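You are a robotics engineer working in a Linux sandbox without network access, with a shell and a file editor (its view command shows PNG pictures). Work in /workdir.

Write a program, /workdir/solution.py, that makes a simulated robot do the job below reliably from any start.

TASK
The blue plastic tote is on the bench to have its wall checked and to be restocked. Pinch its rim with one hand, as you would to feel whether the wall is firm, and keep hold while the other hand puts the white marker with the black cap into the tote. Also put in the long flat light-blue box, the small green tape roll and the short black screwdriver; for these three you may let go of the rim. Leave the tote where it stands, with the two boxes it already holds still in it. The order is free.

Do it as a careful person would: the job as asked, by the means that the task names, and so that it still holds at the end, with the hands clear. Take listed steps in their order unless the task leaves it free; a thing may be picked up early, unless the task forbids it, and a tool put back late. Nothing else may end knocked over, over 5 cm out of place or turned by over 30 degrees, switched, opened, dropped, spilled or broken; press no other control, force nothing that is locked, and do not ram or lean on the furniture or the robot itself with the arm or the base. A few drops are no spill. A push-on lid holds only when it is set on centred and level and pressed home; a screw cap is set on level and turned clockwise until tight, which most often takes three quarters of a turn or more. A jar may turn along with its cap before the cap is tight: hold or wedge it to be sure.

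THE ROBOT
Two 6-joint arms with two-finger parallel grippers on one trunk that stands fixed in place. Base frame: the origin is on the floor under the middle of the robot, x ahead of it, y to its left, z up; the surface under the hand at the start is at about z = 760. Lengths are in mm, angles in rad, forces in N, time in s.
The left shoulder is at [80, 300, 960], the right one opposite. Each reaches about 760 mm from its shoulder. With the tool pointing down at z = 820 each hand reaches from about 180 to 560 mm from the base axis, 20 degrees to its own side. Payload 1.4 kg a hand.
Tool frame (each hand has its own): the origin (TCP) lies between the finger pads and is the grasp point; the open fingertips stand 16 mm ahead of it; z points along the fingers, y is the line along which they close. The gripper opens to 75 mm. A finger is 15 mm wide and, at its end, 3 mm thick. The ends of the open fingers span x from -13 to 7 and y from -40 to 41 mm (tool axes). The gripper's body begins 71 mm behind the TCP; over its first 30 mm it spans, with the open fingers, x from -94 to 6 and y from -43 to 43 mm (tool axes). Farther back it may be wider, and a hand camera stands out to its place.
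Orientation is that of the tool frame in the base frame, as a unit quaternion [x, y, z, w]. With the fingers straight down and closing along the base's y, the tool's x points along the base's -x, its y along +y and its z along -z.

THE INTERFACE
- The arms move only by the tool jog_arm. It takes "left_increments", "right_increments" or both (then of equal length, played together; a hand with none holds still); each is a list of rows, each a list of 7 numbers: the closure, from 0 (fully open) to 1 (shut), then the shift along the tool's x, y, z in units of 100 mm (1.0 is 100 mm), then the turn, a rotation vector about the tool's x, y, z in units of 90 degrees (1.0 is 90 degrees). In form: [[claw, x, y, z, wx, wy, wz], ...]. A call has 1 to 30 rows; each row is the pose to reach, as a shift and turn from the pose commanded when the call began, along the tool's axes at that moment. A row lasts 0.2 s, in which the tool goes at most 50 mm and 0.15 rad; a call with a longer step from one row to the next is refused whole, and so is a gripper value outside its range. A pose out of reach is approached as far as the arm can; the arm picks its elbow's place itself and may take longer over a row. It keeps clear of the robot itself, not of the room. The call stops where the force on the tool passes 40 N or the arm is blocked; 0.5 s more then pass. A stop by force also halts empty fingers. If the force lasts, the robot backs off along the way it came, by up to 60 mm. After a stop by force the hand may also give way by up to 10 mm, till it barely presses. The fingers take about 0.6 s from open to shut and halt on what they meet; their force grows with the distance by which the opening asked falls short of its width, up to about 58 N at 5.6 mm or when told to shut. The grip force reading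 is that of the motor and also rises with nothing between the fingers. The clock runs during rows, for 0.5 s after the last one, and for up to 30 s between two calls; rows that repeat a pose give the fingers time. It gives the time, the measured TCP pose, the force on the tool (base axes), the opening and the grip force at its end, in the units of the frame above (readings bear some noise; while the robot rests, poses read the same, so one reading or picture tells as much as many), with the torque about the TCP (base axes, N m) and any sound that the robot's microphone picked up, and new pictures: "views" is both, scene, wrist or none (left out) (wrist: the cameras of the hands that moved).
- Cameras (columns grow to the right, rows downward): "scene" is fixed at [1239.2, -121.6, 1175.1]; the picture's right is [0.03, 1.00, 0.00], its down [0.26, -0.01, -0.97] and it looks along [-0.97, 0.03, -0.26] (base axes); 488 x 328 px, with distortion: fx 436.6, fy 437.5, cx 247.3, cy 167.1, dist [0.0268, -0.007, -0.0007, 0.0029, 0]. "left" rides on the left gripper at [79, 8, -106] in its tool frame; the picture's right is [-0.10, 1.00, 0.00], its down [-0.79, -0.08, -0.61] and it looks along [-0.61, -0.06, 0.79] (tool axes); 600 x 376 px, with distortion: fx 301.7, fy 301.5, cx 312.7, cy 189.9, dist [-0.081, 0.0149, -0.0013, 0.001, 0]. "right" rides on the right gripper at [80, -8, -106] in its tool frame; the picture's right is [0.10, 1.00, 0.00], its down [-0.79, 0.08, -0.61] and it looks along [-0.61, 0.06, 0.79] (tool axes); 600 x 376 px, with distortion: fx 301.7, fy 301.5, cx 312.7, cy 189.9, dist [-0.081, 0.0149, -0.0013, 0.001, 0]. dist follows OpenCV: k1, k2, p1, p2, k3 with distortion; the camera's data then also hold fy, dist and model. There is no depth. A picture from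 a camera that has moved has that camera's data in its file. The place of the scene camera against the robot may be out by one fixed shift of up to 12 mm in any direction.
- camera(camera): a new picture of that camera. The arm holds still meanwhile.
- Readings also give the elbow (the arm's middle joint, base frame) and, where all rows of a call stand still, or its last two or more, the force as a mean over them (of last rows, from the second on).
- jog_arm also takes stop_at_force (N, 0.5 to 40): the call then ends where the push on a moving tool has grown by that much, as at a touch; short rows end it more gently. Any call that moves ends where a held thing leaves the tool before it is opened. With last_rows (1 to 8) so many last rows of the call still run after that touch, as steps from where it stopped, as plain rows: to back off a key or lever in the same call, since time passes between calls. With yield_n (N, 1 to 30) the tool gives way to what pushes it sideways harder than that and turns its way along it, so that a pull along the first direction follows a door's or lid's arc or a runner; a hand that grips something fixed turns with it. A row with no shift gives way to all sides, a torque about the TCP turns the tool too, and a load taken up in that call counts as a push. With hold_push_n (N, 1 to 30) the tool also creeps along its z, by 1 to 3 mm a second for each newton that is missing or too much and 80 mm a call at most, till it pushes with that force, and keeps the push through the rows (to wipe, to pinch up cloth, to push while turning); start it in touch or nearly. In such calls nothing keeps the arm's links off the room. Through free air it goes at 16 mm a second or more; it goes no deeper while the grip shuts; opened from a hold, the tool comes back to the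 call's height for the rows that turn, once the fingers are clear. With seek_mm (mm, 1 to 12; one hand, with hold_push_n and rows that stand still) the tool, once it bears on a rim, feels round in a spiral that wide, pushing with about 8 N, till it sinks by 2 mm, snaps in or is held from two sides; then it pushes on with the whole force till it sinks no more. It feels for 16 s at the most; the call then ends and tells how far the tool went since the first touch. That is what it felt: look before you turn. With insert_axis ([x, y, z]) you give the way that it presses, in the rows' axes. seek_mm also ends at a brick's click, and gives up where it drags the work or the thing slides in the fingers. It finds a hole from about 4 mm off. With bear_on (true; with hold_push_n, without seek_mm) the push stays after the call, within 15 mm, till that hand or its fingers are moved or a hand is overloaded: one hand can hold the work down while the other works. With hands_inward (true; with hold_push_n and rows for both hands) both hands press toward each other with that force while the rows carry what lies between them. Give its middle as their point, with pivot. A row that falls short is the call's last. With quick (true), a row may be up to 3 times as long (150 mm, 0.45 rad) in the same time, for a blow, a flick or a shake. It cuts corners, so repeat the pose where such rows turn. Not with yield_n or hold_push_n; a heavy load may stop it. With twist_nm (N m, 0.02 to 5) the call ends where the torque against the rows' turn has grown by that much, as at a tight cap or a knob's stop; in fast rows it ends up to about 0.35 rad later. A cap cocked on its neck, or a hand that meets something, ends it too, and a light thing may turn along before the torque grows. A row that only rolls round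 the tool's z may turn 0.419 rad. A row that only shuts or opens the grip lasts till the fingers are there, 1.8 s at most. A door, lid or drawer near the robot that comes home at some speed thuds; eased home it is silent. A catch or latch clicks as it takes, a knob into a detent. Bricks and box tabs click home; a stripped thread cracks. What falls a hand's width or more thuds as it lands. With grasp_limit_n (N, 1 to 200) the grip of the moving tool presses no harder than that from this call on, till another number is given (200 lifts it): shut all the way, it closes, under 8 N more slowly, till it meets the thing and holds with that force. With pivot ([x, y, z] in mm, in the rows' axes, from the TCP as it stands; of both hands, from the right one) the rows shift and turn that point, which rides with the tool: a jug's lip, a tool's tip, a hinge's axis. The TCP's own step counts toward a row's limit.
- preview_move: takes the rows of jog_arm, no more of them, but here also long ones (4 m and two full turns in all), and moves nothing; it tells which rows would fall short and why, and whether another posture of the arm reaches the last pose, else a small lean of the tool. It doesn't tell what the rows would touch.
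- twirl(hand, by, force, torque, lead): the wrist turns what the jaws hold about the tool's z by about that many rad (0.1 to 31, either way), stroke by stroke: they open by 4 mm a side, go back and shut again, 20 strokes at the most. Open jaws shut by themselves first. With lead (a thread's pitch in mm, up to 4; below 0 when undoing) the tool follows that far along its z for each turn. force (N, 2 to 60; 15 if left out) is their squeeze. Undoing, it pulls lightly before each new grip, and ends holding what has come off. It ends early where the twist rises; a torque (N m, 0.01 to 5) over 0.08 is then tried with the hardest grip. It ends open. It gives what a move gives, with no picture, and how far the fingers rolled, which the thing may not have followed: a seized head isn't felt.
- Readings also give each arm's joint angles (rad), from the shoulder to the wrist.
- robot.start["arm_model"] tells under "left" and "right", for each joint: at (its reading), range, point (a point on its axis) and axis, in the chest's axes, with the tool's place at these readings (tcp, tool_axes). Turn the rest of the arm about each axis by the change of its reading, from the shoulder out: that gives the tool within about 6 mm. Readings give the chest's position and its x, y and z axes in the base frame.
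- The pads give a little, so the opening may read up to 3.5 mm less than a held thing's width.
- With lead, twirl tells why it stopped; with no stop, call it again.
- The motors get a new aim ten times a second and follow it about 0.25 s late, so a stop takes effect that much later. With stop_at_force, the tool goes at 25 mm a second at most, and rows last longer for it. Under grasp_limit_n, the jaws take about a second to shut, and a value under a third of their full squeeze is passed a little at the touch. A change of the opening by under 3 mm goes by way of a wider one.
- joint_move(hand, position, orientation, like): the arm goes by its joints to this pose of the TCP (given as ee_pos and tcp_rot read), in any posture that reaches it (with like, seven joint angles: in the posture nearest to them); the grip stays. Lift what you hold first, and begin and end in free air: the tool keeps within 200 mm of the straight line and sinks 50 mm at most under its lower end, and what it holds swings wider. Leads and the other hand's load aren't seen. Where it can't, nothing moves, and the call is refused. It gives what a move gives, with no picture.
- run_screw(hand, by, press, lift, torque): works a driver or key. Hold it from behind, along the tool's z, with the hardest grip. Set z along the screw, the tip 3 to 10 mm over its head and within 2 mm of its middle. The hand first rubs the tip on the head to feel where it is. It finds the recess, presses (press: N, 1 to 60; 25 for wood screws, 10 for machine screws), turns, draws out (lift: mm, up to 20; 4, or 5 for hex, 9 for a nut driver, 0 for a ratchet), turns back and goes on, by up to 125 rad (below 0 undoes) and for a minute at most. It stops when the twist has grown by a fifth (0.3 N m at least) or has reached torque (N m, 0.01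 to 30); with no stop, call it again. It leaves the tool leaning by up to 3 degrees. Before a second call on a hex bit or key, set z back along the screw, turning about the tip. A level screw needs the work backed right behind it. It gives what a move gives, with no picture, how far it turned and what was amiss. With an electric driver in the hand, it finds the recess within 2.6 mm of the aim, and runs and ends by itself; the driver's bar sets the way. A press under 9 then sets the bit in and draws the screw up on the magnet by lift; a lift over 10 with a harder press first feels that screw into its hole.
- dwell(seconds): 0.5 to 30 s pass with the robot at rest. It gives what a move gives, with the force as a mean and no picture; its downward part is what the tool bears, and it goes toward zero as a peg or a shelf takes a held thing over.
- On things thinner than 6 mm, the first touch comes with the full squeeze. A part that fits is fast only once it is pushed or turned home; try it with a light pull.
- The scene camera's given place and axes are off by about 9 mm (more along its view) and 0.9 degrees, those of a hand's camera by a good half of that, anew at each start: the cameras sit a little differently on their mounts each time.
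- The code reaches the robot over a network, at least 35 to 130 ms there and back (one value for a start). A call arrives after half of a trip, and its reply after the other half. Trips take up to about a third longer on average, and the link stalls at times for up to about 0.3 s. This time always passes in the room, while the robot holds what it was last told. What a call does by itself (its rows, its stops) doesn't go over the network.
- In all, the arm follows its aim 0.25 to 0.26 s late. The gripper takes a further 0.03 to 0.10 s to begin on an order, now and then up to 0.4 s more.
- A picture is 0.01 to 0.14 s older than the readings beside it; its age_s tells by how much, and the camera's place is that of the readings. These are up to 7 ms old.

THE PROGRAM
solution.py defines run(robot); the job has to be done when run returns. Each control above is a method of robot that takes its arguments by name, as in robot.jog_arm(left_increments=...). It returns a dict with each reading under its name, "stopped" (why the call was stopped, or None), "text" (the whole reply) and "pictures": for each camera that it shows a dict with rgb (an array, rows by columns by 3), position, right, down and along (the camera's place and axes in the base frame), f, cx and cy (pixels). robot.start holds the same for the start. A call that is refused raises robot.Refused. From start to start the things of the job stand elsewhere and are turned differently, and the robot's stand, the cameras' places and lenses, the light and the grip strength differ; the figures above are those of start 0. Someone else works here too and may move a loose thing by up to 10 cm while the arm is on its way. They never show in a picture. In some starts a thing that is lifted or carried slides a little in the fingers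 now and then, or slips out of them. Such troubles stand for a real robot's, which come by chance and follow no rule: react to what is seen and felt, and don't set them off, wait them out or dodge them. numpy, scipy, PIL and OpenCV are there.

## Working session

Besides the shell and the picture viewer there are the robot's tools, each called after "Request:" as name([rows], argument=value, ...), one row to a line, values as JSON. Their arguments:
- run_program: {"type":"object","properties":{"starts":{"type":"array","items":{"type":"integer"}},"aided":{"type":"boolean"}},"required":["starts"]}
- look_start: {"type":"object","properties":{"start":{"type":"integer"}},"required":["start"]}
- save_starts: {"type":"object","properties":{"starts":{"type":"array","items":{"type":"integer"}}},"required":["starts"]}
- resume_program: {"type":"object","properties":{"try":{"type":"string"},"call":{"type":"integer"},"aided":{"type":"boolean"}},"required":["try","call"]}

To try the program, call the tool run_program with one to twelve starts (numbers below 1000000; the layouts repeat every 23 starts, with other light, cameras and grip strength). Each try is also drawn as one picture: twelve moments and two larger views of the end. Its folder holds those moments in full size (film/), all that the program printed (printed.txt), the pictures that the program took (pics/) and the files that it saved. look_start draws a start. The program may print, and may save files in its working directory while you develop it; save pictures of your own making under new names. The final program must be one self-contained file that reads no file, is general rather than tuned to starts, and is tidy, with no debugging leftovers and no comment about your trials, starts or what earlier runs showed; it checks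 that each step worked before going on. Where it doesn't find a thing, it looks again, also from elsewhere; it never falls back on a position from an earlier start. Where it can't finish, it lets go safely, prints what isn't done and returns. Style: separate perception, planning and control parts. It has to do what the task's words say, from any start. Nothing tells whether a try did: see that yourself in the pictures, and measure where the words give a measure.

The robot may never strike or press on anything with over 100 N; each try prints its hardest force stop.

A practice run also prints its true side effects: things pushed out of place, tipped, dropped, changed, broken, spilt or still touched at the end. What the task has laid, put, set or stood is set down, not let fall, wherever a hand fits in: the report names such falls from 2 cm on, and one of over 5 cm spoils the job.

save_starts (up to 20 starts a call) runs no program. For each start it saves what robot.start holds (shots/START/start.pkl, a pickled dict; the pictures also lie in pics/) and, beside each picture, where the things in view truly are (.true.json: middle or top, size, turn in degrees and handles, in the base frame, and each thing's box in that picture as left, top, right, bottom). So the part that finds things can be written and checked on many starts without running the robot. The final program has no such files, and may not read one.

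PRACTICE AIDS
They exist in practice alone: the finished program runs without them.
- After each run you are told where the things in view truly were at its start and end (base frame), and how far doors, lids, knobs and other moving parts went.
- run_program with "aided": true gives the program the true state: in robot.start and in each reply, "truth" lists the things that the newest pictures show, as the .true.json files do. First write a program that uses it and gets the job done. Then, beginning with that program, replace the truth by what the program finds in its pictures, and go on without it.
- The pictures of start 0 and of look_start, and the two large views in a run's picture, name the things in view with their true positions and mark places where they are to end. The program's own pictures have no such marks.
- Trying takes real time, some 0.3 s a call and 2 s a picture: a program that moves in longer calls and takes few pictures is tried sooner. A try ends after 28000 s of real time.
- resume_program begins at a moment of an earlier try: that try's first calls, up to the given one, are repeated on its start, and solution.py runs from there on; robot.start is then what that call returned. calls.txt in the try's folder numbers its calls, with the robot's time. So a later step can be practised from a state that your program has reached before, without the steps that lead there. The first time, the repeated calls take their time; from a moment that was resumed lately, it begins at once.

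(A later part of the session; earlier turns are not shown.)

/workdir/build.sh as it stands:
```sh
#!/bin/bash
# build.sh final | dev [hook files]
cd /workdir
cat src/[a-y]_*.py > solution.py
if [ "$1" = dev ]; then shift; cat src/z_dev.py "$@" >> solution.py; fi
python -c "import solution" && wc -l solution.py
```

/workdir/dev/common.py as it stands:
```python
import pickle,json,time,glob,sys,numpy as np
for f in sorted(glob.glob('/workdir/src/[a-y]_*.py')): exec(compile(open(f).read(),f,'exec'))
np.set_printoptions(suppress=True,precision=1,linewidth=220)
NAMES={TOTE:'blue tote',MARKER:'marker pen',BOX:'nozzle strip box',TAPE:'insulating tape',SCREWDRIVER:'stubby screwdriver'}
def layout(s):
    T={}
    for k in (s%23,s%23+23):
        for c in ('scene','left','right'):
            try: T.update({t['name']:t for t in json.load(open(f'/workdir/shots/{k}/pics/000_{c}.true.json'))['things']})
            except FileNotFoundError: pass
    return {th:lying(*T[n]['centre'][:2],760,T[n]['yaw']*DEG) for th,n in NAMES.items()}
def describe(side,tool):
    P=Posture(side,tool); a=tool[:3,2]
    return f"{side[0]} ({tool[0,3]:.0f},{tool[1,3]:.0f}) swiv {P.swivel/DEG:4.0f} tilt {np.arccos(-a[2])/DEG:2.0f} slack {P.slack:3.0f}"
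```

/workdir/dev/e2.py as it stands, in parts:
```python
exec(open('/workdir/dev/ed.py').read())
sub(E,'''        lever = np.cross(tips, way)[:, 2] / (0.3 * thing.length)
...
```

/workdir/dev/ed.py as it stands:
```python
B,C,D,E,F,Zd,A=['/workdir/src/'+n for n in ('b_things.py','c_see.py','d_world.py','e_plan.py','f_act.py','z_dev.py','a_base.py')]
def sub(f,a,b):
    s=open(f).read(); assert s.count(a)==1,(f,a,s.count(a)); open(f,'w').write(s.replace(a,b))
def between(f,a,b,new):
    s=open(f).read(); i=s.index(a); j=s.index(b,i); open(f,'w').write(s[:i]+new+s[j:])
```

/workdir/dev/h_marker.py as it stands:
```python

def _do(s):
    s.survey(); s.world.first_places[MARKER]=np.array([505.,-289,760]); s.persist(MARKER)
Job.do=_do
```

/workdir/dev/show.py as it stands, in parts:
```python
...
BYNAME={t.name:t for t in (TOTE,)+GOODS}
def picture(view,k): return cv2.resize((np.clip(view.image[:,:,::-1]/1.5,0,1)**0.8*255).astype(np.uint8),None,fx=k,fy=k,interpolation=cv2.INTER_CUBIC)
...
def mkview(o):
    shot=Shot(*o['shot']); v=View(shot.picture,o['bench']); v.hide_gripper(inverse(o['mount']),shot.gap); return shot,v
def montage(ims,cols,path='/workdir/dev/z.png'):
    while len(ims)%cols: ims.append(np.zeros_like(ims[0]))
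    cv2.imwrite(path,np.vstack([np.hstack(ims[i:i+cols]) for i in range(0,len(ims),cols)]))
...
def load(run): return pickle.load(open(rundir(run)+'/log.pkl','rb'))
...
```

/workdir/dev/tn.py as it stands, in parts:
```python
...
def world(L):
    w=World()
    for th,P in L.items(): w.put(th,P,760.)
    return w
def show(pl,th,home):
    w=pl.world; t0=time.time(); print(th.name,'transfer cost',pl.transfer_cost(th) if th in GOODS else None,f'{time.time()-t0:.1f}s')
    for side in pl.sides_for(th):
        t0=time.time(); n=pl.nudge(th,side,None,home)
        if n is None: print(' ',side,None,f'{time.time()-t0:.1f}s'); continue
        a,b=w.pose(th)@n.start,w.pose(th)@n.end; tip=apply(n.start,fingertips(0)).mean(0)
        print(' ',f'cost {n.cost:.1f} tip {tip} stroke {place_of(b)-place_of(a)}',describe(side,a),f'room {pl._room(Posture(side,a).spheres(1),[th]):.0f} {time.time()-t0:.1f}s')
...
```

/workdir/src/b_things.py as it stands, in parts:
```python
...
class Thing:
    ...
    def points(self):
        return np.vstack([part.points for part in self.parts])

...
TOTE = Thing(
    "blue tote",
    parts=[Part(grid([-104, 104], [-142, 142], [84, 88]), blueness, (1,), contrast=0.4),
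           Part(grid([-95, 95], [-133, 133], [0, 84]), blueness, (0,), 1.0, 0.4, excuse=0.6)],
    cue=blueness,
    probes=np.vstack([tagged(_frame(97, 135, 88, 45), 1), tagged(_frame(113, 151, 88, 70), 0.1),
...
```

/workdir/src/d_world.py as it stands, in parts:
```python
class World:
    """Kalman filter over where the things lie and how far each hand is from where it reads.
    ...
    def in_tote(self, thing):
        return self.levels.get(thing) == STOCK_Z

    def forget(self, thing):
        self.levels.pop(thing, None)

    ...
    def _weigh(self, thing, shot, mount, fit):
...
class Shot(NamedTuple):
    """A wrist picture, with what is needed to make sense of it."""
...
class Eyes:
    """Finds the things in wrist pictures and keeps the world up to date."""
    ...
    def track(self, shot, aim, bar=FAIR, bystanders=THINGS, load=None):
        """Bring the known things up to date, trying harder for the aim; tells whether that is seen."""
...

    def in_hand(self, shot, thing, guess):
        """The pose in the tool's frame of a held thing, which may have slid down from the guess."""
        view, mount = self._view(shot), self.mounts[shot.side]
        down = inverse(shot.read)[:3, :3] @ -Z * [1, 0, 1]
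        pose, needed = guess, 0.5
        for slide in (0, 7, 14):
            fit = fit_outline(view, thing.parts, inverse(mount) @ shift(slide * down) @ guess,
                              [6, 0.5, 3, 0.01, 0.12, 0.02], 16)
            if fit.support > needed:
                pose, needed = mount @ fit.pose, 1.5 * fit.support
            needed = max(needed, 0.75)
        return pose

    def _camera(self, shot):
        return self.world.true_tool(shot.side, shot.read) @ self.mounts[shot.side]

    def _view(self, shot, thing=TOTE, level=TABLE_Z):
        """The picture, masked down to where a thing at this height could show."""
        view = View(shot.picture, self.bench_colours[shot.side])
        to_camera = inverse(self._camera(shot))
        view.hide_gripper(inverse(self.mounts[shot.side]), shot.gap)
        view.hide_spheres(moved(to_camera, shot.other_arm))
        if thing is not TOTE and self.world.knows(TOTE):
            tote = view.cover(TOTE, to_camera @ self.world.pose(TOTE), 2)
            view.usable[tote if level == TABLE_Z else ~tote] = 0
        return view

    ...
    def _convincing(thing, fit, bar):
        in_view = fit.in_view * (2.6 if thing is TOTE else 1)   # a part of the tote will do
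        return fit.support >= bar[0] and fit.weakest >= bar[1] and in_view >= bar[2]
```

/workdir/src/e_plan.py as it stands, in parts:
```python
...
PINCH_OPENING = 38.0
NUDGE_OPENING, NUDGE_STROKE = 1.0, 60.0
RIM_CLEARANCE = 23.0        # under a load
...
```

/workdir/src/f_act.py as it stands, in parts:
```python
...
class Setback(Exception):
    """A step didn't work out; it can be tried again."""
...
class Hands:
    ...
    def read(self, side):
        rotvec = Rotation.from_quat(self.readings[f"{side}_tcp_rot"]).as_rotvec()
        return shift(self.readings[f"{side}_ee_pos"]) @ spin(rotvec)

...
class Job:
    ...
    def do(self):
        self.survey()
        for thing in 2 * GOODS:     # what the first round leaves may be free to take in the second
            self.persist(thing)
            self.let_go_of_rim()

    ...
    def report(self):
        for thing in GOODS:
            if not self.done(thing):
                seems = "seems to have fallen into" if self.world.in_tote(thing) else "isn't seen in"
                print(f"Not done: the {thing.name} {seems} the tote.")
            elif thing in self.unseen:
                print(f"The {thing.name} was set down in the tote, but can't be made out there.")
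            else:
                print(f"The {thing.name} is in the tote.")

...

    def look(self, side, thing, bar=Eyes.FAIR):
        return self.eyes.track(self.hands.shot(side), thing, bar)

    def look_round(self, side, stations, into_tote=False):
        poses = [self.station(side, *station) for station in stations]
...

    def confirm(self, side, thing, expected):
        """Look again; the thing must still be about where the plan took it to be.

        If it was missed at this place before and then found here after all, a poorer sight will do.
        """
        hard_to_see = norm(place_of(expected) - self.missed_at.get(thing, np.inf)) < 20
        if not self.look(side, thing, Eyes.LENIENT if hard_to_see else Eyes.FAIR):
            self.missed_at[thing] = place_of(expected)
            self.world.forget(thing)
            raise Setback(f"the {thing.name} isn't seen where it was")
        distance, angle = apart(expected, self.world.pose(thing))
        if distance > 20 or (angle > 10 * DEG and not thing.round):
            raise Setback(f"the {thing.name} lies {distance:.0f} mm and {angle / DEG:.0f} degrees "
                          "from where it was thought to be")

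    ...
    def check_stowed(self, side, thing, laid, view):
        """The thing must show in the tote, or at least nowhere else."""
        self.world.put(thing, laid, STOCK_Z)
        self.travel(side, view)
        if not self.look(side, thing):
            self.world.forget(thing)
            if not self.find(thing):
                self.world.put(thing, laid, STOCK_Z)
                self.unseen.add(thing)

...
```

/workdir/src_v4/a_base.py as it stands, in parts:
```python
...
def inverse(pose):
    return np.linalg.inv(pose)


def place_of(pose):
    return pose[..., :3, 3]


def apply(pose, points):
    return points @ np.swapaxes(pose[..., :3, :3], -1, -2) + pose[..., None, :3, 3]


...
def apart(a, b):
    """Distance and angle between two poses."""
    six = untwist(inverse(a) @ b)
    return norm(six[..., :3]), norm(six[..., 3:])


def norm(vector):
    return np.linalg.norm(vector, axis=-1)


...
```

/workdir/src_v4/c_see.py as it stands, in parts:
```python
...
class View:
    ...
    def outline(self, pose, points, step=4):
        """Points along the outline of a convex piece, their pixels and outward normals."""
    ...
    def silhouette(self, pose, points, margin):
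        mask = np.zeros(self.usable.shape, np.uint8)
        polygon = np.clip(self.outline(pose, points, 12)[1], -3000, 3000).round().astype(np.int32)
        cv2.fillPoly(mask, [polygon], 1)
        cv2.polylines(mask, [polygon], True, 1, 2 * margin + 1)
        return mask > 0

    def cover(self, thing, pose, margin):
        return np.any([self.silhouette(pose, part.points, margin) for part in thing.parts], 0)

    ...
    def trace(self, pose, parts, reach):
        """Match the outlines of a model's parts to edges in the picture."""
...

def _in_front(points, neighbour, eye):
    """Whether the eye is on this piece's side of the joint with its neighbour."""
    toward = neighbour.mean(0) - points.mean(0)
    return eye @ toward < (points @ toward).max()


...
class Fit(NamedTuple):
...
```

```bash
cd /workdir; grep -v '^  #' runs/019_start219/trace.txt | cut -c1-220 | head -90; cat dev/show.py
```

```text
== survey 
   DISCOVER blue tote | q0.68 s0.99 w1.00 v0.71 l0.59 at [548. -78. 772.] 179 err [  8. -28.] -1 | q0.30 s0.97 w0.98 v0.33 l0.56 at [479. -72. 761.] 2 err [-61. -22.] 2
      SEE blue tot at [546. -61. 760.] -0 err [  6. -11.] -0 s0.98 w0.98 v0.61 l0.47 obs0
      SEE blue tot at [544. -63. 760.] -1 err [  4. -13.] -1 s0.99 w1.00 v0.71 l0.59 obs1
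      SEE blue tot at [539. -62. 760.] -1 err [ -1. -12.] -1 s0.99 w1.00 v0.29 l0.46 obs2
      SEE blue tot at [540. -60. 760.] -1 err [ -0. -10.] -1 s0.98 w0.93 v0.43 l0.56 obs3
      n/a blue tot at [540. -60. 760.] -1 err [ -0. -10.] -1 s0.88 w0.18 v0.81 l0.52 obs4
      SEE blue tot at [553. -47. 760.] 1 err [13.  3.] 1 s0.98 w0.95 v0.84 l0.66 obs5
      SEE blue tot at [554. -42. 760.] 1 err [14.  8.] 1 s0.99 w1.00 v0.42 l0.56 obs6
      SEE blue tot at [555. -41. 760.] 1 err [15.  9.] 1 s0.97 w0.96 v0.52 l0.56 obs7
   DISCOVER tape roll | q0.73 s0.92 w0.82 v1.00 l0.76 at [625. 497. 760.] -0 err [ 2. 26.] 37
      SEE tape rol at [626. 497. 760.] -2 err [ 3. 26.] 35 s0.92 w0.82 v1.00 l0.76 obs10
      SEE tape rol at [625. 495. 760.] -1 err [ 2. 24.] 36 s0.96 w0.93 v1.00 l0.81 obs11
   DISCOVER light-blue box | q0.81 s0.98 w1.00 v1.00 l0.69 at [573. 192. 760.] 164 err [ 1. 21.] 2 | q0.17 s0.57 w0.45 v0.70 l0.24 at [ 692. -378.  753.] -6 err [ 120. -549.] 12
      SEE light-bl at [567. 190. 760.] 164 err [-5. 19.] 2 s0.97 w1.00 v0.77 l0.66 obs16
      SEE light-bl at [568. 187. 760.] 164 err [-4. 16.] 2 s0.97 w1.00 v0.65 l0.74 obs17
      SEE light-bl at [568. 190. 760.] 164 err [-4. 19.] 2 s0.98 w1.00 v1.00 l0.69 obs18
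      SEE light-bl at [567. 190. 760.] 164 err [-5. 19.] 2 s0.98 w0.89 v1.00 l0.66 obs19
      n/a light-bl at [567. 190. 760.] 164 err [-5. 19.] 2 s0.92 w0.89 v0.28 l0.43 obs20
   DISCOVER marker | q0.77 s0.97 w1.00 v0.70 l0.83 at [ 546. -199.  759.] 15 err [7. 6.] 2 | q0.22 s0.47 w0.31 v0.85 l0.68 at [ 661. -601.  763.] 71 err [ 122. -396.] 58
      SEE marker at [ 550. -199.  760.] 14 err [11.  6.] 1 s0.93 w0.94 v0.75 l0.54 obs28
      SEE marker at [ 550. -196.  760.] 14 err [11.  9.] 1 s0.94 w0.95 v0.72 l0.75 obs29
      SEE marker at [ 549. -197.  760.] 14 err [10.  8.] 1 s0.97 w1.00 v0.70 l0.83 obs30
      SEE marker at [ 549. -197.  760.] 14 err [10.  8.] 1 s0.92 w0.92 v0.64 l0.75 obs31
   DISCOVER screwdriver | q0.69 s0.91 w0.83 v1.00 l0.69 at [ 560. -363.  761.] -159 err [12.  7.] -0 | q0.26 s0.54 w0.40 v1.00 l0.59 at [ 300. -174.  760.] -88 err [-248.  196.] 71
      SEE screwdri at [ 558. -363.  760.] -162 err [10.  7.] -3 s0.94 w1.00 v0.68 l0.54 obs36
      SEE screwdri at [ 559. -362.  760.] -161 err [11.  8.] -2 s0.91 w0.88 v0.98 l0.69 obs37
      SEE screwdri at [ 558. -362.  760.] -162 err [10.  8.] -3 s0.68 w0.75 v0.72 l0.34 obs38
      SEE screwdri at [ 559. -363.  760.] -161 err [11.  7.] -2 s0.91 w0.83 v1.00 l0.69 obs39
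== push marker right cost -0.2 tip [-82.4  13.5   6. ] stroke [ 75.1 -21.    0. ] tilt 15 slack 21 goal [ 464.2 -209.6  781.1]
      SEE marker at [ 549. -197.  760.] 14 err [10.  8.] 1 s0.96 w0.91 v0.77 l0.40 obs40
    obs40 right hand err [  7.   8. -11.] [-2.6  2.4 -0.1] change [-0. -1. -2.] [-0.1  0.1 -0. ]
      SEE marker at [ 551. -197.  760.] 14 err [12.  8.] 1 s0.82 w0.82 v0.31 l0.34 obs41
    obs41 right hand err [ 8.  9. -9.] [-2.6  2.6 -0.3] change [ 0. -1.  2.] [-0.2  0.1 -0.2]
      no  marker at [ 551. -197.  760.] 14 err [12.  8.] 1 s0.42 w0.03 v0.78 l0.27 obs42
    obs42 right hand err [ 8. 10. -9.] [-2.6  2.6 -0.3] change [ 0.  0. -0.] [ 0. -0.  0.]
!! the marker isn't seen where it was
== put_back 
   DISCOVER marker | q0.77 s0.97 w1.00 v0.70 l0.83 at [ 553. -194.  758.] 14 err [14. 11.] 1 | q0.17 s0.44 w0.41 v0.90 l0.37 at [ 665. -604.  762.] 71 err [ 126. -399.] 58
      SEE marker at [ 550. -200.  760.] 15 err [11.  5.] 2 s0.95 w0.92 v0.69 l0.74 obs43
      SEE marker at [ 549. -199.  760.] 14 err [10.  6.] 1 s0.93 w0.94 v0.69 l0.54 obs44
      SEE marker at [ 549. -197.  760.] 14 err [10.  8.] 1 s0.97 w1.00 v0.68 l0.83 obs45
      SEE marker at [ 549. -197.  760.] 14 err [10.  8.] 1 s0.96 w1.00 v0.71 l0.66 obs46
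== push marker right cost -0.2 tip [-82.4  13.5   6. ] stroke [ 75.1 -21.2   0. ] tilt 15 slack 21 goal [ 464.5 -209.8  781.1]
      SEE marker at [ 550. -197.  760.] 14 err [11.  8.] 1 s0.96 w0.92 v0.78 l0.59 obs47
    obs47 right hand err [  7.   8. -11.] [-2.7  2.4 -0.2] change [-0. -0. -1.] [-0.1  0.  -0. ]
      SEE marker at [ 551. -197.  760.] 14 err [12.  8.] 1 s0.82 w0.82 v0.31 l0.34 obs48
    obs48 right hand err [ 8.  9. -9.] [-2.6  2.6 -0.3] change [-0. -1.  2.] [-0.1  0.1 -0.2]
      no  marker at [ 551. -197.  760.] 14 err [12.  8.] 1 s0.43 w0.03 v0.79 l0.22 obs49
    obs49 right hand err [ 8. 10. -9.] [-2.6  2.6 -0.3] change [ 0.  0. -0.] [ 0. -0.  0.]
!! the marker isn't seen where it was
== put_back 
   DISCOVER marker | q0.75 s0.96 w1.00 v0.74 l0.72 at [ 550. -198.  758.] 14 err [11.  7.] 1 | q0.16 s0.42 w0.29 v0.90 l0.53 at [ 667. -605.  761.] 71 err [ 128. -400.] 58
      SEE marker at [ 550. -199.  760.] 15 err [11.  6.] 2 s0.92 w0.92 v0.67 l0.71 obs50
      SEE marker at [ 550. -198.  760.] 14 err [11.  7.] 1 s0.93 w0.94 v0.67 l0.80 obs51
      SEE marker at [ 550. -196.  760.] 14 err [11.  9.] 1 s0.94 w0.94 v0.69 l0.86 obs52
      SEE marker at [ 549. -197.  760.] 14 err [10.  8.] 1 s0.96 w1.00 v0.76 l0.72 obs53
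== push marker right cost -0.2 tip [-82.4  13.5   6. ] stroke [ 75.  -21.3   0. ] tilt 15 slack 21 goal [ 464.5 -209.4  781.1]
      SEE marker at [ 550. -197.  760.] 14 err [11.  8.] 1 s0.96 w0.93 v0.79 l0.48 obs54
    obs54 right hand err [  7.   8. -11.] [-2.8  2.4 -0.1] change [ 0. -0. -1.] [-0.1  0.1 -0. ]
      SEE marker at [ 551. -197.  760.] 14 err [12.  8.] 1 s0.83 w0.50 v0.32 l0.35 obs55
    obs55 right hand err [ 8.  9. -9.] [-2.7  2.6 -0.3] change [-0. -1.  1.] [-0.2  0.1 -0.2]
      no  marker at [ 551. -197.  760.] 14 err [12.  8.] 1 s0.45 w0.03 v0.76 l0.22 obs56
    obs56 right hand err [ 9. 10. -9.] [-2.7  2.6 -0.2] change [ 0.  0. -0.] [ 0. -0.  0.]
!! the marker isn't seen where it was
== put_back 
   DISCOVER marker | q0.78 s0.94 w0.94 v0.73 l0.86 at [ 553. -194.  759.] 14 err [14. 11.] 1 | q0.14 s0.40 w0.29 v0.89 l0.43 at [ 668. -605.  761.] 71 err [ 129. -400.] 58
      SEE marker at [ 551. -200.  760.] 15 err [12.  5.] 2 s0.95 w0.92 v0.69 l0.87 obs57
      SEE marker at [ 550. -198.  760.] 14 err [11.  7.] 1 s0.89 w0.89 v0.65 l0.60 obs58
      SEE marker at [ 551. -197.  760.] 14 err [12.  8.] 1 s0.94 w0.94 v0.71 l0.85 obs59
      SEE marker at [ 550. -197.  760.] 14 err [11.  8.] 1 s0.96 w1.00 v0.77 l0.75 obs60
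== push marker right cost -0.2 tip [-82.4  13.5   6. ] stroke [ 75.  -21.4   0. ] tilt 15 slack 21 goal [ 465.3 -209.4  781.1]
      SEE marker at [ 550. -197.  760.] 14 err [11.  8.] 1 s0.92 w0.82 v0.76 l0.57 obs61
    obs61 right hand err [  7.   8. -11.] [-2.9  2.4 -0.1] change [-0. -0. -1.] [-0.1  0.  -0. ]
      SEE marker at [ 552. -197.  760.] 14 err [13.  8.] 1 s0.83 w0.83 v0.30 l0.31 obs62
    obs62 right hand err [ 9.  9. -9.] [-2.8  2.6 -0.2] change [ 0. -1.  1.] [-0.1  0.  -0.2]
      SEE marker at [ 551. -230.  760.] 0 err [ 12. -25.] -13 s0.45 w0.03 v0.76 l0.21 obs63
    obs63 right hand err [ 9. 10. -7.] [-2.5  2.6 -0.2] change [-0.  0.  2.] [0.2 0.  0. ]
!! the marker lies 33 mm and 14 degrees from where it was thought to be
== put_back 
== pinch_rim 
      SEE blue tot at [553. -37. 760.] 1 err [13. 13.] 1 s0.90 w0.79 v0.69 l0.73 obs64
    obs64 left hand err [-6. 15. -2.] [-3.4  0.9 -1.4] change [-1. -6.  2.] [-0.6  0.5  0. ] ligh
      SEE blue tot at [552. -35. 760.] 2 err [12. 15.] 2 s0.99 w0.97 v0.33 l0.92 obs65
    obs65 left hand err [-8. 17. -1.] [-3.2  1.4 -1.6] change [-3. -1.  1.] [ 0.   0.5 -0.2]
      SEE blue tot at [552. -35. 760.] 1 err [12. 15.] 1 s0.91 w0.75 v0.37 l0.82 obs66
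    obs66 left hand err [-6. 17.  1.] [-3.1  1.1 -1.3] change [ 1. -0.  2.] [ 0.  -0.2  0.2]
== plan 
== pick_up marker right cost 4.7 spot [ 2.5 -0. ] 90 tilt 25 slack 41 goal [548.8 -63.7 848.1]
      SEE marker at [ 550. -191.  760.] 14 err [11. 14.] 1 s0.95 w0.89 v0.78 l0.32 obs67
exec(open('/workdir/dev/common.py').read())
BYNAME={t.name:t for t in (TOTE,)+GOODS}
def picture(view,k): return cv2.resize((np.clip(view.image[:,:,::-1]/1.5,0,1)**0.8*255).astype(np.uint8),None,fx=k,fy=k,interpolation=cv2.INTER_CUBIC)
def overlay(im,view,parts,pose,k):
    S,uv,n,w,*_=view.trace(pose,parts,3)
    for a,b,ww in zip(view.project(apply(pose,S)),uv,w):
        cv2.circle(im,tuple(np.round((a+0.5)*k-0.5).astype(int).tolist()),1,(0,0,255),-1)
        if ww>0.2: cv2.circle(im,tuple(np.round((b+0.5)*k-0.5).astype(int).tolist()),1,(0,255,0),-1)
def mkview(o):
    shot=Shot(*o['shot']); v=View(shot.picture,o['bench']); v.hide_gripper(inverse(o['mount']),shot.gap); return shot,v
def montage(ims,cols,path='/workdir/dev/z.png'):
    while len(ims)%cols: ims.append(np.zeros_like(ims[0]))
    cv2.imwrite(path,np.vstack([np.hstack(ims[i:i+cols]) for i in range(0,len(ims),cols)]))
def rundir(run):
    a=str(run).split('.'); return glob.glob(f'/workdir/runs/{int(a[0]):03d}_'+('*' if len(a)<2 else 'start'+a[1]))[0]
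def load(run): return pickle.load(open(rundir(run)+'/log.pkl','rb'))
if __name__=='__main__' and sys.argv[0].endswith('show.py'):
    ims=[]; n=len(sys.argv)-1; k=1.3 if n<=4 else 1 if n<=9 else 0.75; cache={}
    for a in sys.argv[1:]:
        run,i=a.split(':'); log=cache.get(run) or cache.setdefault(run,load(run))
        if i[0]=='h':
            o=log['inhand'][int(i[1:])]; shot,v=mkview(o); im=picture(v,k)
            overlay(im,v,BYNAME[o['thing']].parts,inverse(o['mount'])@(o['guess'] if o['result'] is None else o['result']),k)
        else:
            o=log['obs'][int(i)]; shot,v=mkview(o); im=picture(v,k); cam=o['tool']@o['mount']
            for nme,P in o['poses'].items():
                if nme in o['seen'] or nme in o['wanted']: overlay(im,v,BYNAME[nme].parts,o['fits'][nme][0] if 'fits' in o and nme in o['fits'] else inverse(cam)@P,k)
        m=cv2.resize(v.usable,None,fx=k,fy=k,interpolation=cv2.INTER_NEAREST).astype(np.uint8)
        cv2.drawContours(im,cv2.findContours(m,cv2.RETR_LIST,cv2.CHAIN_APPROX_SIMPLE)[0],-1,(0,160,160),1)
        cv2.putText(im,a,(5,20),0,0.6,(0,255,255),2); ims.append(im)
    montage(ims,2 if n<=4 else 3 if n<=9 else 4)
```

```bash
cd /workdir; sed -i 's/BYNAME={t.name:t for t in (TOTE,)+GOODS}/BYNAME={t.name:t for t in THINGS}/' dev/show.py; python dev/show.py 19:40 19:41 19:42 19:63; awk '/== push/{c++} c==1' runs/019_start219/trace.txt | cut -c1-200 | head -24
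```

```text
== push marker right cost -0.2 tip [-82.4  13.5   6. ] stroke [ 75.1 -21.    0. ] tilt 15 slack 21 goal [ 464.2 -209.6  781.1]
  #19 t136.0 r n20 d[-153.7  105.1  101.3]  -> [450.0, -238.8, 933.4] gap 74.9 ff 0.0 F [1.8, -1.0, 2.3] 
      SEE marker at [ 549. -197.  760.] 14 err [10.  8.] 1 s0.96 w0.91 v0.77 l0.40 obs40
    obs40 right hand err [  7.   8. -11.] [-2.6  2.4 -0.1] change [-0. -1. -2.] [-0.1  0.1 -0. ]
  #21 t138.4 r n5 d[ -0.2  -0.2 124.3]  -> [452.9, -210.8, 814.0] gap 0.0 ff 45.1 F [-0.1, -0.7, 2.4] 
      SEE marker at [ 551. -197.  760.] 14 err [12.  8.] 1 s0.82 w0.82 v0.31 l0.34 obs41
    obs41 right hand err [ 8.  9. -9.] [-2.6  2.6 -0.3] change [ 0. -1.  2.] [-0.2  0.1 -0.2]
  #23 t140.2 r n1 d[-3.8  3.6 12.3]  -> [455.1, -212.0, 800.0] gap 0.0 ff 45.3 F [-0.1, -0.4, 1.2] 
  #24 t140.9 r n1 d[-2.1  0.8  7.6]  -> [454.2, -211.8, 790.9] gap 0.0 ff 44.8 F [-2.1, 0.4, 0.6] 
  #25 t142.1 r n1 d[-3.6  1.8 14.3] F -> [457.8, -212.2, 777.0] gap 0.0 ff 45.3 F [-1.0, 1.1, 3.1] 
      no  marker at [ 551. -197.  760.] 14 err [12.  8.] 1 s0.42 w0.03 v0.78 l0.27 obs42
    obs42 right hand err [ 8. 10. -9.] [-2.6  2.6 -0.3] change [ 0.  0. -0.] [ 0. -0.  0.]
!! the marker isn't seen where it was
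== put_back 
  #27 t144.7 r n5 d[  31.5   -2.9 -133.8]  -> [456.3, -210.2, 902.7] gap 0.0 ff 45.4 F [-3.6, -0.5, -2.9] 
  #28 t149.2 r n20 d[-154.   -56.2 -112.7]  -> [363.7, -365.5, 988.9] gap 75.0 ff 0.0 F [2.4, 0.4, 0.2] 
  #29 t150.2 r n2 d[  3.2 -17.   -9.8]  -> [353.8, -379.9, 995.7] gap 75.0 ff 0.1 F [1.0, 1.2, -0.7] 
  #31 t152.5 r n5 d[104.7 -20.5 -64.8]  -> [233.3, -400.3, 1006.3] gap 75.0 ff 0.0 F [2.9, 0.2, 2.3] 
  #33 t155.6 r n9 d[ 16.9 196.7 -13.9]  -> [266.5, -210.0, 1010.7] gap 75.0 ff 0.0 F [-2.3, -2.0, -3.1] 
  #35 t158.1 r n6 d[ 77.7 -49.8  -8.5]  -> [240.6, -290.7, 997.8] gap 75.0 ff 0.1 F [2.4, 0.7, 1.8] 
  #37 t159.8 r n2 d[-28.2 -51.9   9.9]  -> [264.3, -345.1, 993.4] gap 75.0 ff 0.0 F [-3.3, 1.5, -2.6] 
   DISCOVER marker | q0.77 s0.97 w1.00 v0.70 l0.83 at [ 553. -194.  758.] 14 err [14. 11.] 1 | q0.17 s0.44 w0.41 v0.90 l0.37 at [ 665. -604.  762.] 71 err [ 126. -399.] 58
      SEE marker at [ 550. -200.  760.] 15 err [11.  5.] 2 s0.95 w0.92 v0.69 l0.74 obs43
      SEE marker at [ 549. -199.  760.] 14 err [10.  6.] 1 s0.93 w0.94 v0.69 l0.54 obs44
```

View /workdir/dev/z.png

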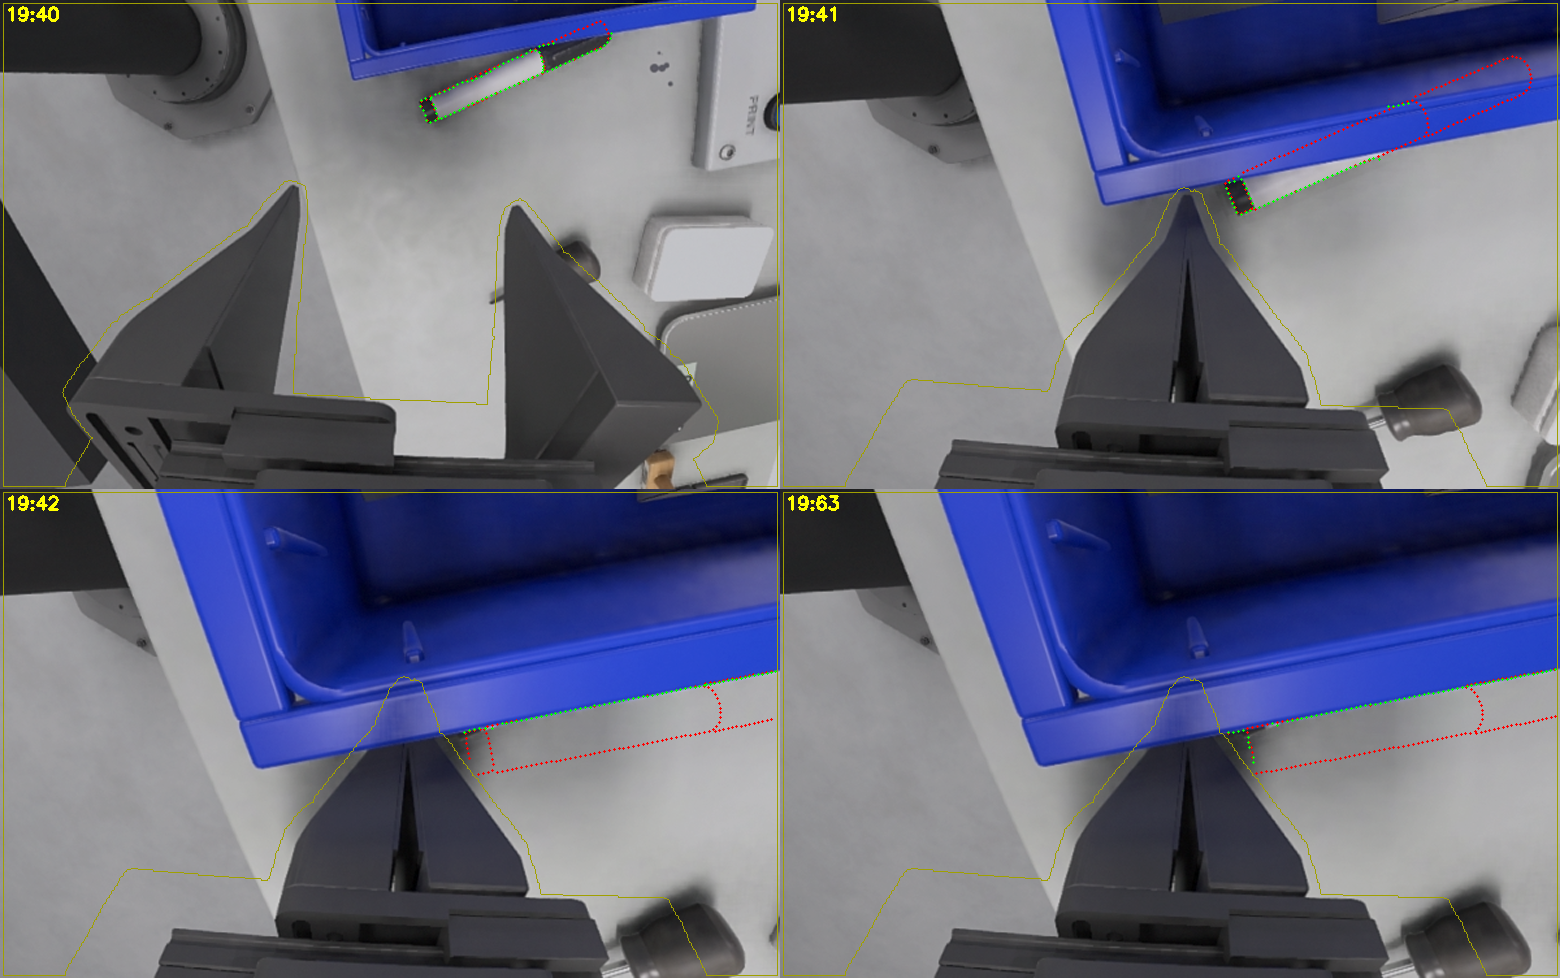

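```bash
cd /workdir; cat > dev/e3.py <<'E'
exec(open('/workdir/dev/ed.py').read())
sub(C,'''        polygon = np.clip(self.outline(pose, points, 12)[1], -3000, 3000).round().astype(np.int32)
        cv2.fillPoly(mask, [polygon], 1)
        cv2.polylines(mask, [polygon], True, 1, 2 * margin + 1)
        return mask > 0
''','''        points = _ahead(apply(pose, points))
        if len(points):
            polygon = self.outline(np.eye(4), points, 12)[1]
            polygon *= np.minimum(1, 3000 / norm(polygon))[:, None]
            polygon = polygon.round().astype(np.int32)
            cv2.fillPoly(mask, [polygon], 1)
            cv2.polylines(mask, [polygon], True, 1, 2 * margin + 1)
        return mask > 0
''')
sub(C,'''def _in_front(points''','''def _ahead(points, depth=15):
    """Cut off what lies behind the camera of a convex piece given in its frame."""
    behind, ahead = points[points[:, 2] < depth, None], points[points[:, 2] >= depth]
    share = (depth - behind[..., 2:]) / (ahead - behind)[..., 2:]
    return np.vstack([ahead, *(behind + share * (ahead - behind))])


def _in_front(points''')
sub(D,'''    def in_hand(self, shot''','''    def hidden(self, shot, thing):
        """Whether the tote or the fingers keep a loose thing from showing in this picture."""
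        view = self._view(shot, thing, self.world.levels[thing])
        pose = inverse(self._camera(shot)) @ self.world.pose(thing)
        return thing is not TOTE and view.trace(pose, thing.parts, 3).in_view < 0.35

    def in_hand(self, shot''')
between(F,"    def confirm(self","        distance, angle = apart(expected",'''    def confirm(self, side, thing, expected):
        """Look again; unless it is hidden, the thing must show about where the plan took it to be.

        If it was missed at this place before and then found here after all, a poorer sight will do.
        """
        hard_to_see = norm(place_of(expected) - self.missed_at.get(thing, np.inf)) < 20
        shot = self.hands.shot(side)
        if self.eyes.hidden(shot, thing):
            self.eyes.track(shot, TOTE, bystanders=())
        elif not self.eyes.track(shot, thing, Eyes.LENIENT if hard_to_see else Eyes.FAIR):
            self.missed_at[thing] = place_of(expected)
            self.world.forget(thing)
            raise Setback(f"the {thing.name} isn't seen where it was")
''')
sub(F,'''    def look(self, side, thing, bar=Eyes.FAIR):
        return self.eyes.track(self.hands.shot(side), thing, bar)

''','')
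sub(F,"if not self.look(side, thing):","if not self.eyes.track(self.hands.shot(side), thing):")
sub(E,"NUDGE_OPENING, NUDGE_STROKE = 1.0, 60.0","NUDGE_OPENING, NUDGE_STROKE = 0.0, 60.0")
E
python dev/e3.py; cat > dev/tmask.py <<'E'
exec(open('/workdir/dev/show.py').read())
ims=[]
for run,i in [(19,40),(19,41),(19,42),(19,65),(19,66),(19,67)]:
    o=load(run)['obs'][i]; shot,v=mkview(o); im=picture(v,0.8); cam=o['tool']@o['mount']
    m=v.cover(TOTE,inverse(cam)@o['poses']['blue tote'],2)|(v.usable==0)
    m=cv2.resize(m.astype(np.uint8),None,fx=.8,fy=.8,interpolation=cv2.INTER_NEAREST)
    cv2.drawContours(im,cv2.findContours(m,cv2.RETR_LIST,cv2.CHAIN_APPROX_SIMPLE)[0],-1,(0,255,255),1); ims.append(im)
montage(ims,3)
E
python dev/tmask.py
# how often would ordinary looks count as hidden?
grep -h "SEE\|no  " runs/01[2-5]*/trace.txt | grep -v "blue tot" | sed 's/.* v\([0-9.]*\) l.*/\1/' | sort -n | awk '{a[NR]=$1} END{print NR, a[1],a[5],a[20],a[50],a[100]}'; grep -h -B1 "^    obs" runs/01[2-5]*/trace.txt | grep "SEE\|no  " | grep -v "blue tot" | awk '{for(i=1;i<=NF;i++) if($i~/^v0/ && substr($i,2)<0.5) print}' | head -20
```

```text
1129 0.30 0.32 0.41 0.48 0.53
      SEE light-bl at [359. 241. 760.] -102 err [-12.  -8.] -1 s0.97 w0.97 v0.49 l0.43 obs50
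      SEE light-bl at [347. 244. 760.] -96 err [-11.  -7.] -1 s0.99 w1.00 v0.49 l0.49 obs58
      SEE light-bl at [540. 179. 760.] 101 err [14.  2.] 1 s0.99 w1.00 v0.49 l0.53 obs49
      no  light-bl at [540. 179. 760.] 101 err [14.  2.] 1 s0.99 w1.00 v0.38 l0.50 obs50
      SEE light-bl at [540. 180. 760.] 101 err [14.  3.] 1 s0.99 w1.00 v0.49 l0.61 obs56
      no  light-bl at [540. 180. 760.] 101 err [14.  3.] 1 s0.99 w1.00 v0.39 l0.44 obs57
      SEE light-bl at [539. 179. 760.] 101 err [14.  2.] 1 s0.99 w1.00 v0.49 l0.46 obs63
      no  light-bl at [539. 179. 760.] 101 err [14.  2.] 1 s0.99 w1.00 v0.40 l0.73 obs64
      SEE light-bl at [539. 179. 760.] 100 err [14.  2.] 0 s0.99 w1.00 v0.48 l0.36 obs70
      no  light-bl at [539. 179. 760.] 101 err [14.  2.] 1 s0.99 w1.00 v0.39 l0.45 obs71
      SEE light-bl at [539. 180. 760.] 100 err [14.  3.] 0 s0.99 w1.00 v0.49 l0.45 obs77
      no  light-bl at [539. 180. 760.] 100 err [14.  3.] 0 s0.98 w0.98 v0.38 l0.30 obs78
      SEE light-bl at [539. 179. 760.] 101 err [14.  2.] 1 s0.99 w1.00 v0.49 l0.32 obs84
      no  light-bl at [539. 179. 760.] 101 err [14.  2.] 1 s0.99 w1.00 v0.38 l0.41 obs85
      SEE light-bl at [539. 179. 760.] 100 err [14.  2.] 0 s0.99 w1.00 v0.48 l0.31 obs92
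      SEE light-bl at [451. 258. 760.] 149 err [15.  2.] 0 s0.94 w0.92 v0.48 l0.42 obs42
      SEE light-bl at [531. 311. 760.] 7 err [12. -7.] -1 s0.89 w0.67 v0.49 l0.59 obs50
      SEE screwdri at [ 558. -381.  760.] 178 err [ -1. -19.] -3 s0.95 w0.96 v0.49 l0.39 obs59
      SEE light-bl at [577. 190. 760.] 164 err [ 5. 19.] 2 s0.99 w1.00 v0.47 l0.65 obs55
      SEE light-bl at [360. 247. 760.] -102 err [-11.  -2.] -1 s0.99 w1.00 v0.47 l0.35 obs50
```

View /workdir/dev/z.png

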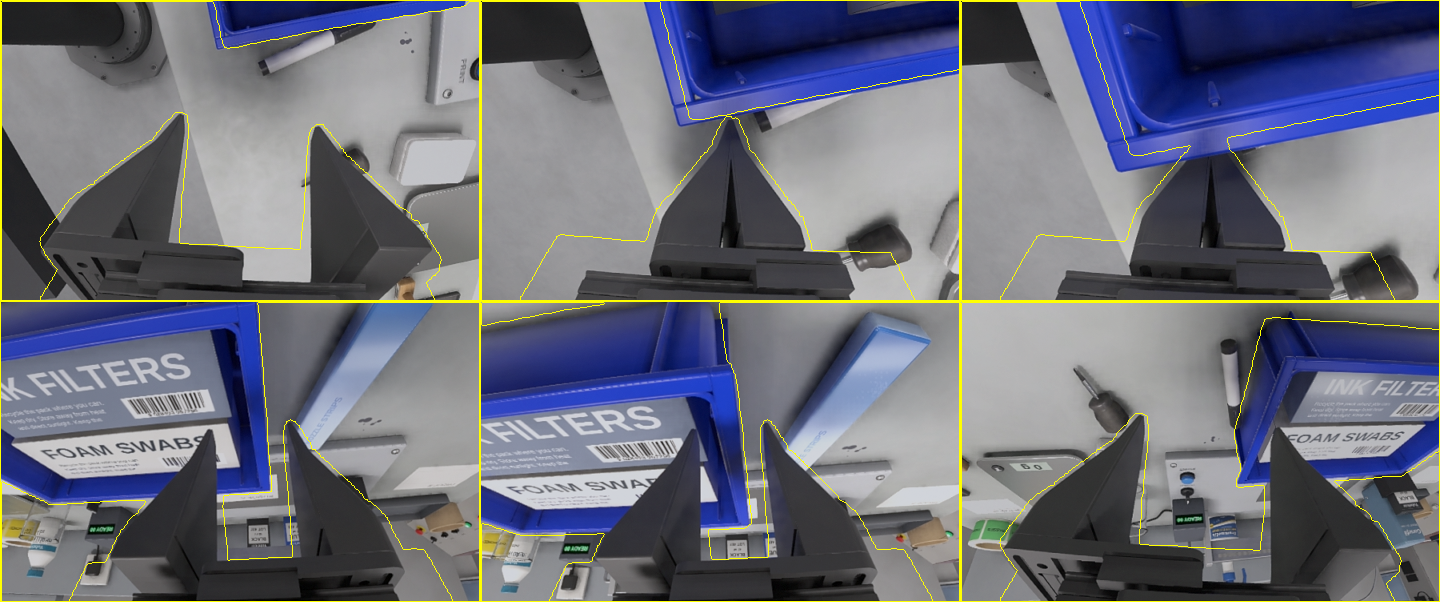

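```bash
cd /workdir; cat > dev/tpart.py <<'E'
exec(open('/workdir/dev/show.py').read())
def restore(o):
    w=World(); st,cov,lev=o['before']; n=len(st); w.state[:n]=st; w.covariance[:n,:n]=cov; w.levels={BYNAME[k]:v for k,v in lev.items()}; return w
if __name__=='__main__':
  rows=[]
  for d in sorted(glob.glob('/workdir/runs/01[4589]*')):
    log=pickle.load(open(d+'/log.pkl','rb'))
    for i,o in enumerate(log['obs']):
        if not o['bystanders'] or o['wanted']==['blue tote'] or 'blue tote' not in o['fits']: continue
        f=Fit(*o['fits']['blue tote'])
        if f.in_view<0.05: continue
        w=restore(o); shot=Shot(*o['shot'])
        s=w._weigh(TOTE,shot,o['mount'],f)[2] if f.support>0 else -1
        rows.append((f.in_view,f.support,f.weakest,s,d[-12:],i))
  for lo,hi in ((.05,.11),(.11,.2),(.2,.31),(.31,1)):
    R=[r for r in rows if lo<=r[0]<hi]; ok=[r for r in R if r[1]>=.7 and r[2]>=.6]
    print(lo,hi,len(R),len(ok),np.percentile([r[3] for r in ok],[50,90,99,100]),[r[3:] for r in ok if r[3]>25])
  print([r for r in rows if '019' in r[4]][:12])
E
python dev/tpart.py
```

```text
0.05 0.11 17 15 [ 2.8 10.5 14.2 14.7] []
0.11 0.2 66 60 [ 3.  12.3 23.3 23.8] []
0.2 0.31 57 44 [ 2.7  5.7 12.7 13.9] []
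0.31 1 161 154 [ 1.6  6.2 10.8 12.3] []
[(np.float64(0.15415549597855227), np.float64(0.9913793103448276), np.float64(1.0), np.float64(2.8477700522342575), '019_start219', 40), (np.float64(0.22671353251318102), np.float64(0.9923076923076923), np.float64(1.0), np.float64(1.5612452125903842), '019_start219', 41), (np.float64(0.2379862700228833), np.float64(0.0), np.float64(0.02564102564102566), -1, '019_start219', 42), (np.float64(0.16124661246612465), np.float64(0.9916666666666667), np.float64(1.0), np.float64(3.1593101325474295), '019_start219', 47), (np.float64(0.22727272727272727), np.float64(0.9923664122137404), np.float64(1.0), np.float64(1.7851006168484154), '019_start219', 48), (np.float64(0.24153498871331827), np.float64(0.0), np.float64(0.024691358024691357), -1, '019_start219', 49), (np.float64(0.15384615384615385), np.float64(0.9826086956521739), np.float64(0.9883720930232558), np.float64(3.3490705677474635), '019_start219', 54), (np.float64(0.2181500872600349), np.float64(0.7063492063492064), np.float64(0.052631578947368474), np.float64(0.6814573957883842), '019_start219', 55), (np.float64(0.2385542168674699), np.float64(0.0), np.float64(0.027027027027026973), -1, '019_start219', 56), (np.float64(0.15477792732166892), np.float64(0.7413793103448276), np.float64(0.06451612903225812), np.float64(0.3389867533850295), '019_start219', 61), (np.float64(0.22456140350877193), np.float64(0.9922480620155039), np.float64(1.0), np.float64(1.9873567347997672), '019_start219', 62), (np.float64(0.24), np.float64(0.0), np.float64(0.025974025974025983), -1, '019_start219', 63)]
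```

```bash
cd /workdir; cat > dev/e4.py <<'E'
exec(open('/workdir/dev/ed.py').read())
sub(D,'''        in_view = fit.in_view * (2.6 if thing is TOTE else 1)   # a part of the tote will do
        return fit.support >= bar[0] and fit.weakest >= bar[1] and in_view >= bar[2]
''','''        enough = 0.11 if thing is TOTE else bar[2]      # a corner of the tote will do
        return fit.support >= bar[0] and fit.weakest >= bar[1] and fit.in_view >= enough
''')
sub(D,'''            tote = view.cover(TOTE, to_camera @ self.world.pose(TOTE), 2)
''','''            swollen = self.world.pose(TOTE) @ np.diag([1.02, 1.015, 1.01, 1])
            tote = view.cover(TOTE, to_camera @ swollen, 2)
''')
sub(F,'''        if self.eyes.hidden(shot, thing):
            self.eyes.track(shot, TOTE, bystanders=())
        elif not self.eyes.track(shot, thing, Eyes.LENIENT if hard_to_see else Eyes.FAIR):
''','''        seen = self.eyes.track(shot, thing, Eyes.LENIENT if hard_to_see else Eyes.FAIR)
        if not (seen or self.eyes.hidden(shot, thing)):
''')
sub(F,'''seems = "seems to have fallen into" if self.world.in_tote(thing) else "isn't seen in"''','''seems = "seems to have fallen into" if self.world.in_tote(thing) else "wasn't put into"''')
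E
python dev/e4.py; ./build.sh dev dev/h_marker.py
```

```text
1786 solution.py
```

Request:
resume_program(try="017_start219", call=60, aided=true)

```text
start 219: the program ran to its end; ended at 298 s after 127 calls; force stops 0; side effects: none; picture: runs/020_start219/film.png
truly, at the start (base frame, mm): marker pen middle [505.0, -289.0, 769.0], turned 11.0 degrees; blue tote middle [540.0, -50.0, 804.0], turned 0.0 degrees; nozzle strip box middle [572.0, 171.0, 770.0], turned 162.0 degrees; insulating tape middle [623.0, 471.0, 769.0], turned -37.0 degrees; stubby screwdriver middle [548.0, -370.0, 776.0], turned -159.0 degrees; filter box middle [497.0, -40.0, 795.0], turned 90.0 degrees; tool drawer middle [530.0, 310.0, 609.0], slid to 0.0 (shut 0.0, open 340.0); lint-free foam pad middle [685.0, -375.0, 776.0]; swab box middle [583.0, -50.0, 795.0], turned 90.0 degrees; cartridge drawer middle [530.0, -140.0, 609.0], slid to 0.0 (shut 0.0, open 340.0); blue print button middle [735.0, -262.0, 788.0], slid to -0.0 (shut 0.0, open 4.0); ink cartridge middle [777.0, 210.0, 835.0], turned -90.0 degrees; proof printer power switch middle [800.0, -262.0, 790.0], turned to 90.0 degrees (shut 0.0, open 90.0); tape drawer middle [530.0, -590.0, 609.0], slid to 0.0 (shut 0.0, open 340.0); lab beaker middle [820.0, -380.0, 807.0], turned -90.0 degrees; bench scale middle [770.0, -520.0, 769.0], turned -90.0 degrees
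truly, at the end (base frame, mm): marker pen middle [535.0, -52.0, 834.0], turned 87.0 degrees; blue tote middle [537.0, -52.0, 804.0], turned -1.0 degrees; nozzle strip box middle [572.0, 171.0, 770.0], turned 162.0 degrees; insulating tape middle [623.0, 471.0, 769.0], turned -37.0 degrees; stubby screwdriver middle [548.0, -370.0, 776.0], turned -159.0 degrees; filter box middle [492.0, -43.0, 795.0], turned 87.0 degrees
truly, parts that move: tool drawer slides from 0 (shut) to 340 (open) mm: 0 at the start, 0 to 0 on the way, 0 at the end; cartridge drawer slides from 0 (shut) to 340 (open) mm: 0 at the start, 0 to 0 on the way, 0 at the end; blue print button slides from 0 (shut) to 4 (open) mm: -0 at the start, -0 to -0 on the way, -0 at the end; proof printer power switch turns from 0 (shut) to 90 (open) degrees: 90 at the start, 90 to 90 on the way, 90 at the end; tape drawer slides from 0 (shut) to 340 (open) mm: 0 at the start, 0 to 0 on the way, 0 at the end; bench scale tare button slides from 0 (shut) to 2 (open) mm: -0 at the start, -0 to -0 on the way, -0 at the end; proof head slides from 0 (shut) to 350 (open) mm: 0 at the start, 0 to 0 on the way, 0 at the end
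marker: it had to be pushed clear
marker: it had to be pushed clear
marker: it had to be pushed clear
The marker is in the tote.
Not done: the light-blue box wasn't put into the tote.
Not done: the tape roll wasn't put into the tote.
Not done: the screwdriver wasn't put into the tote.
```

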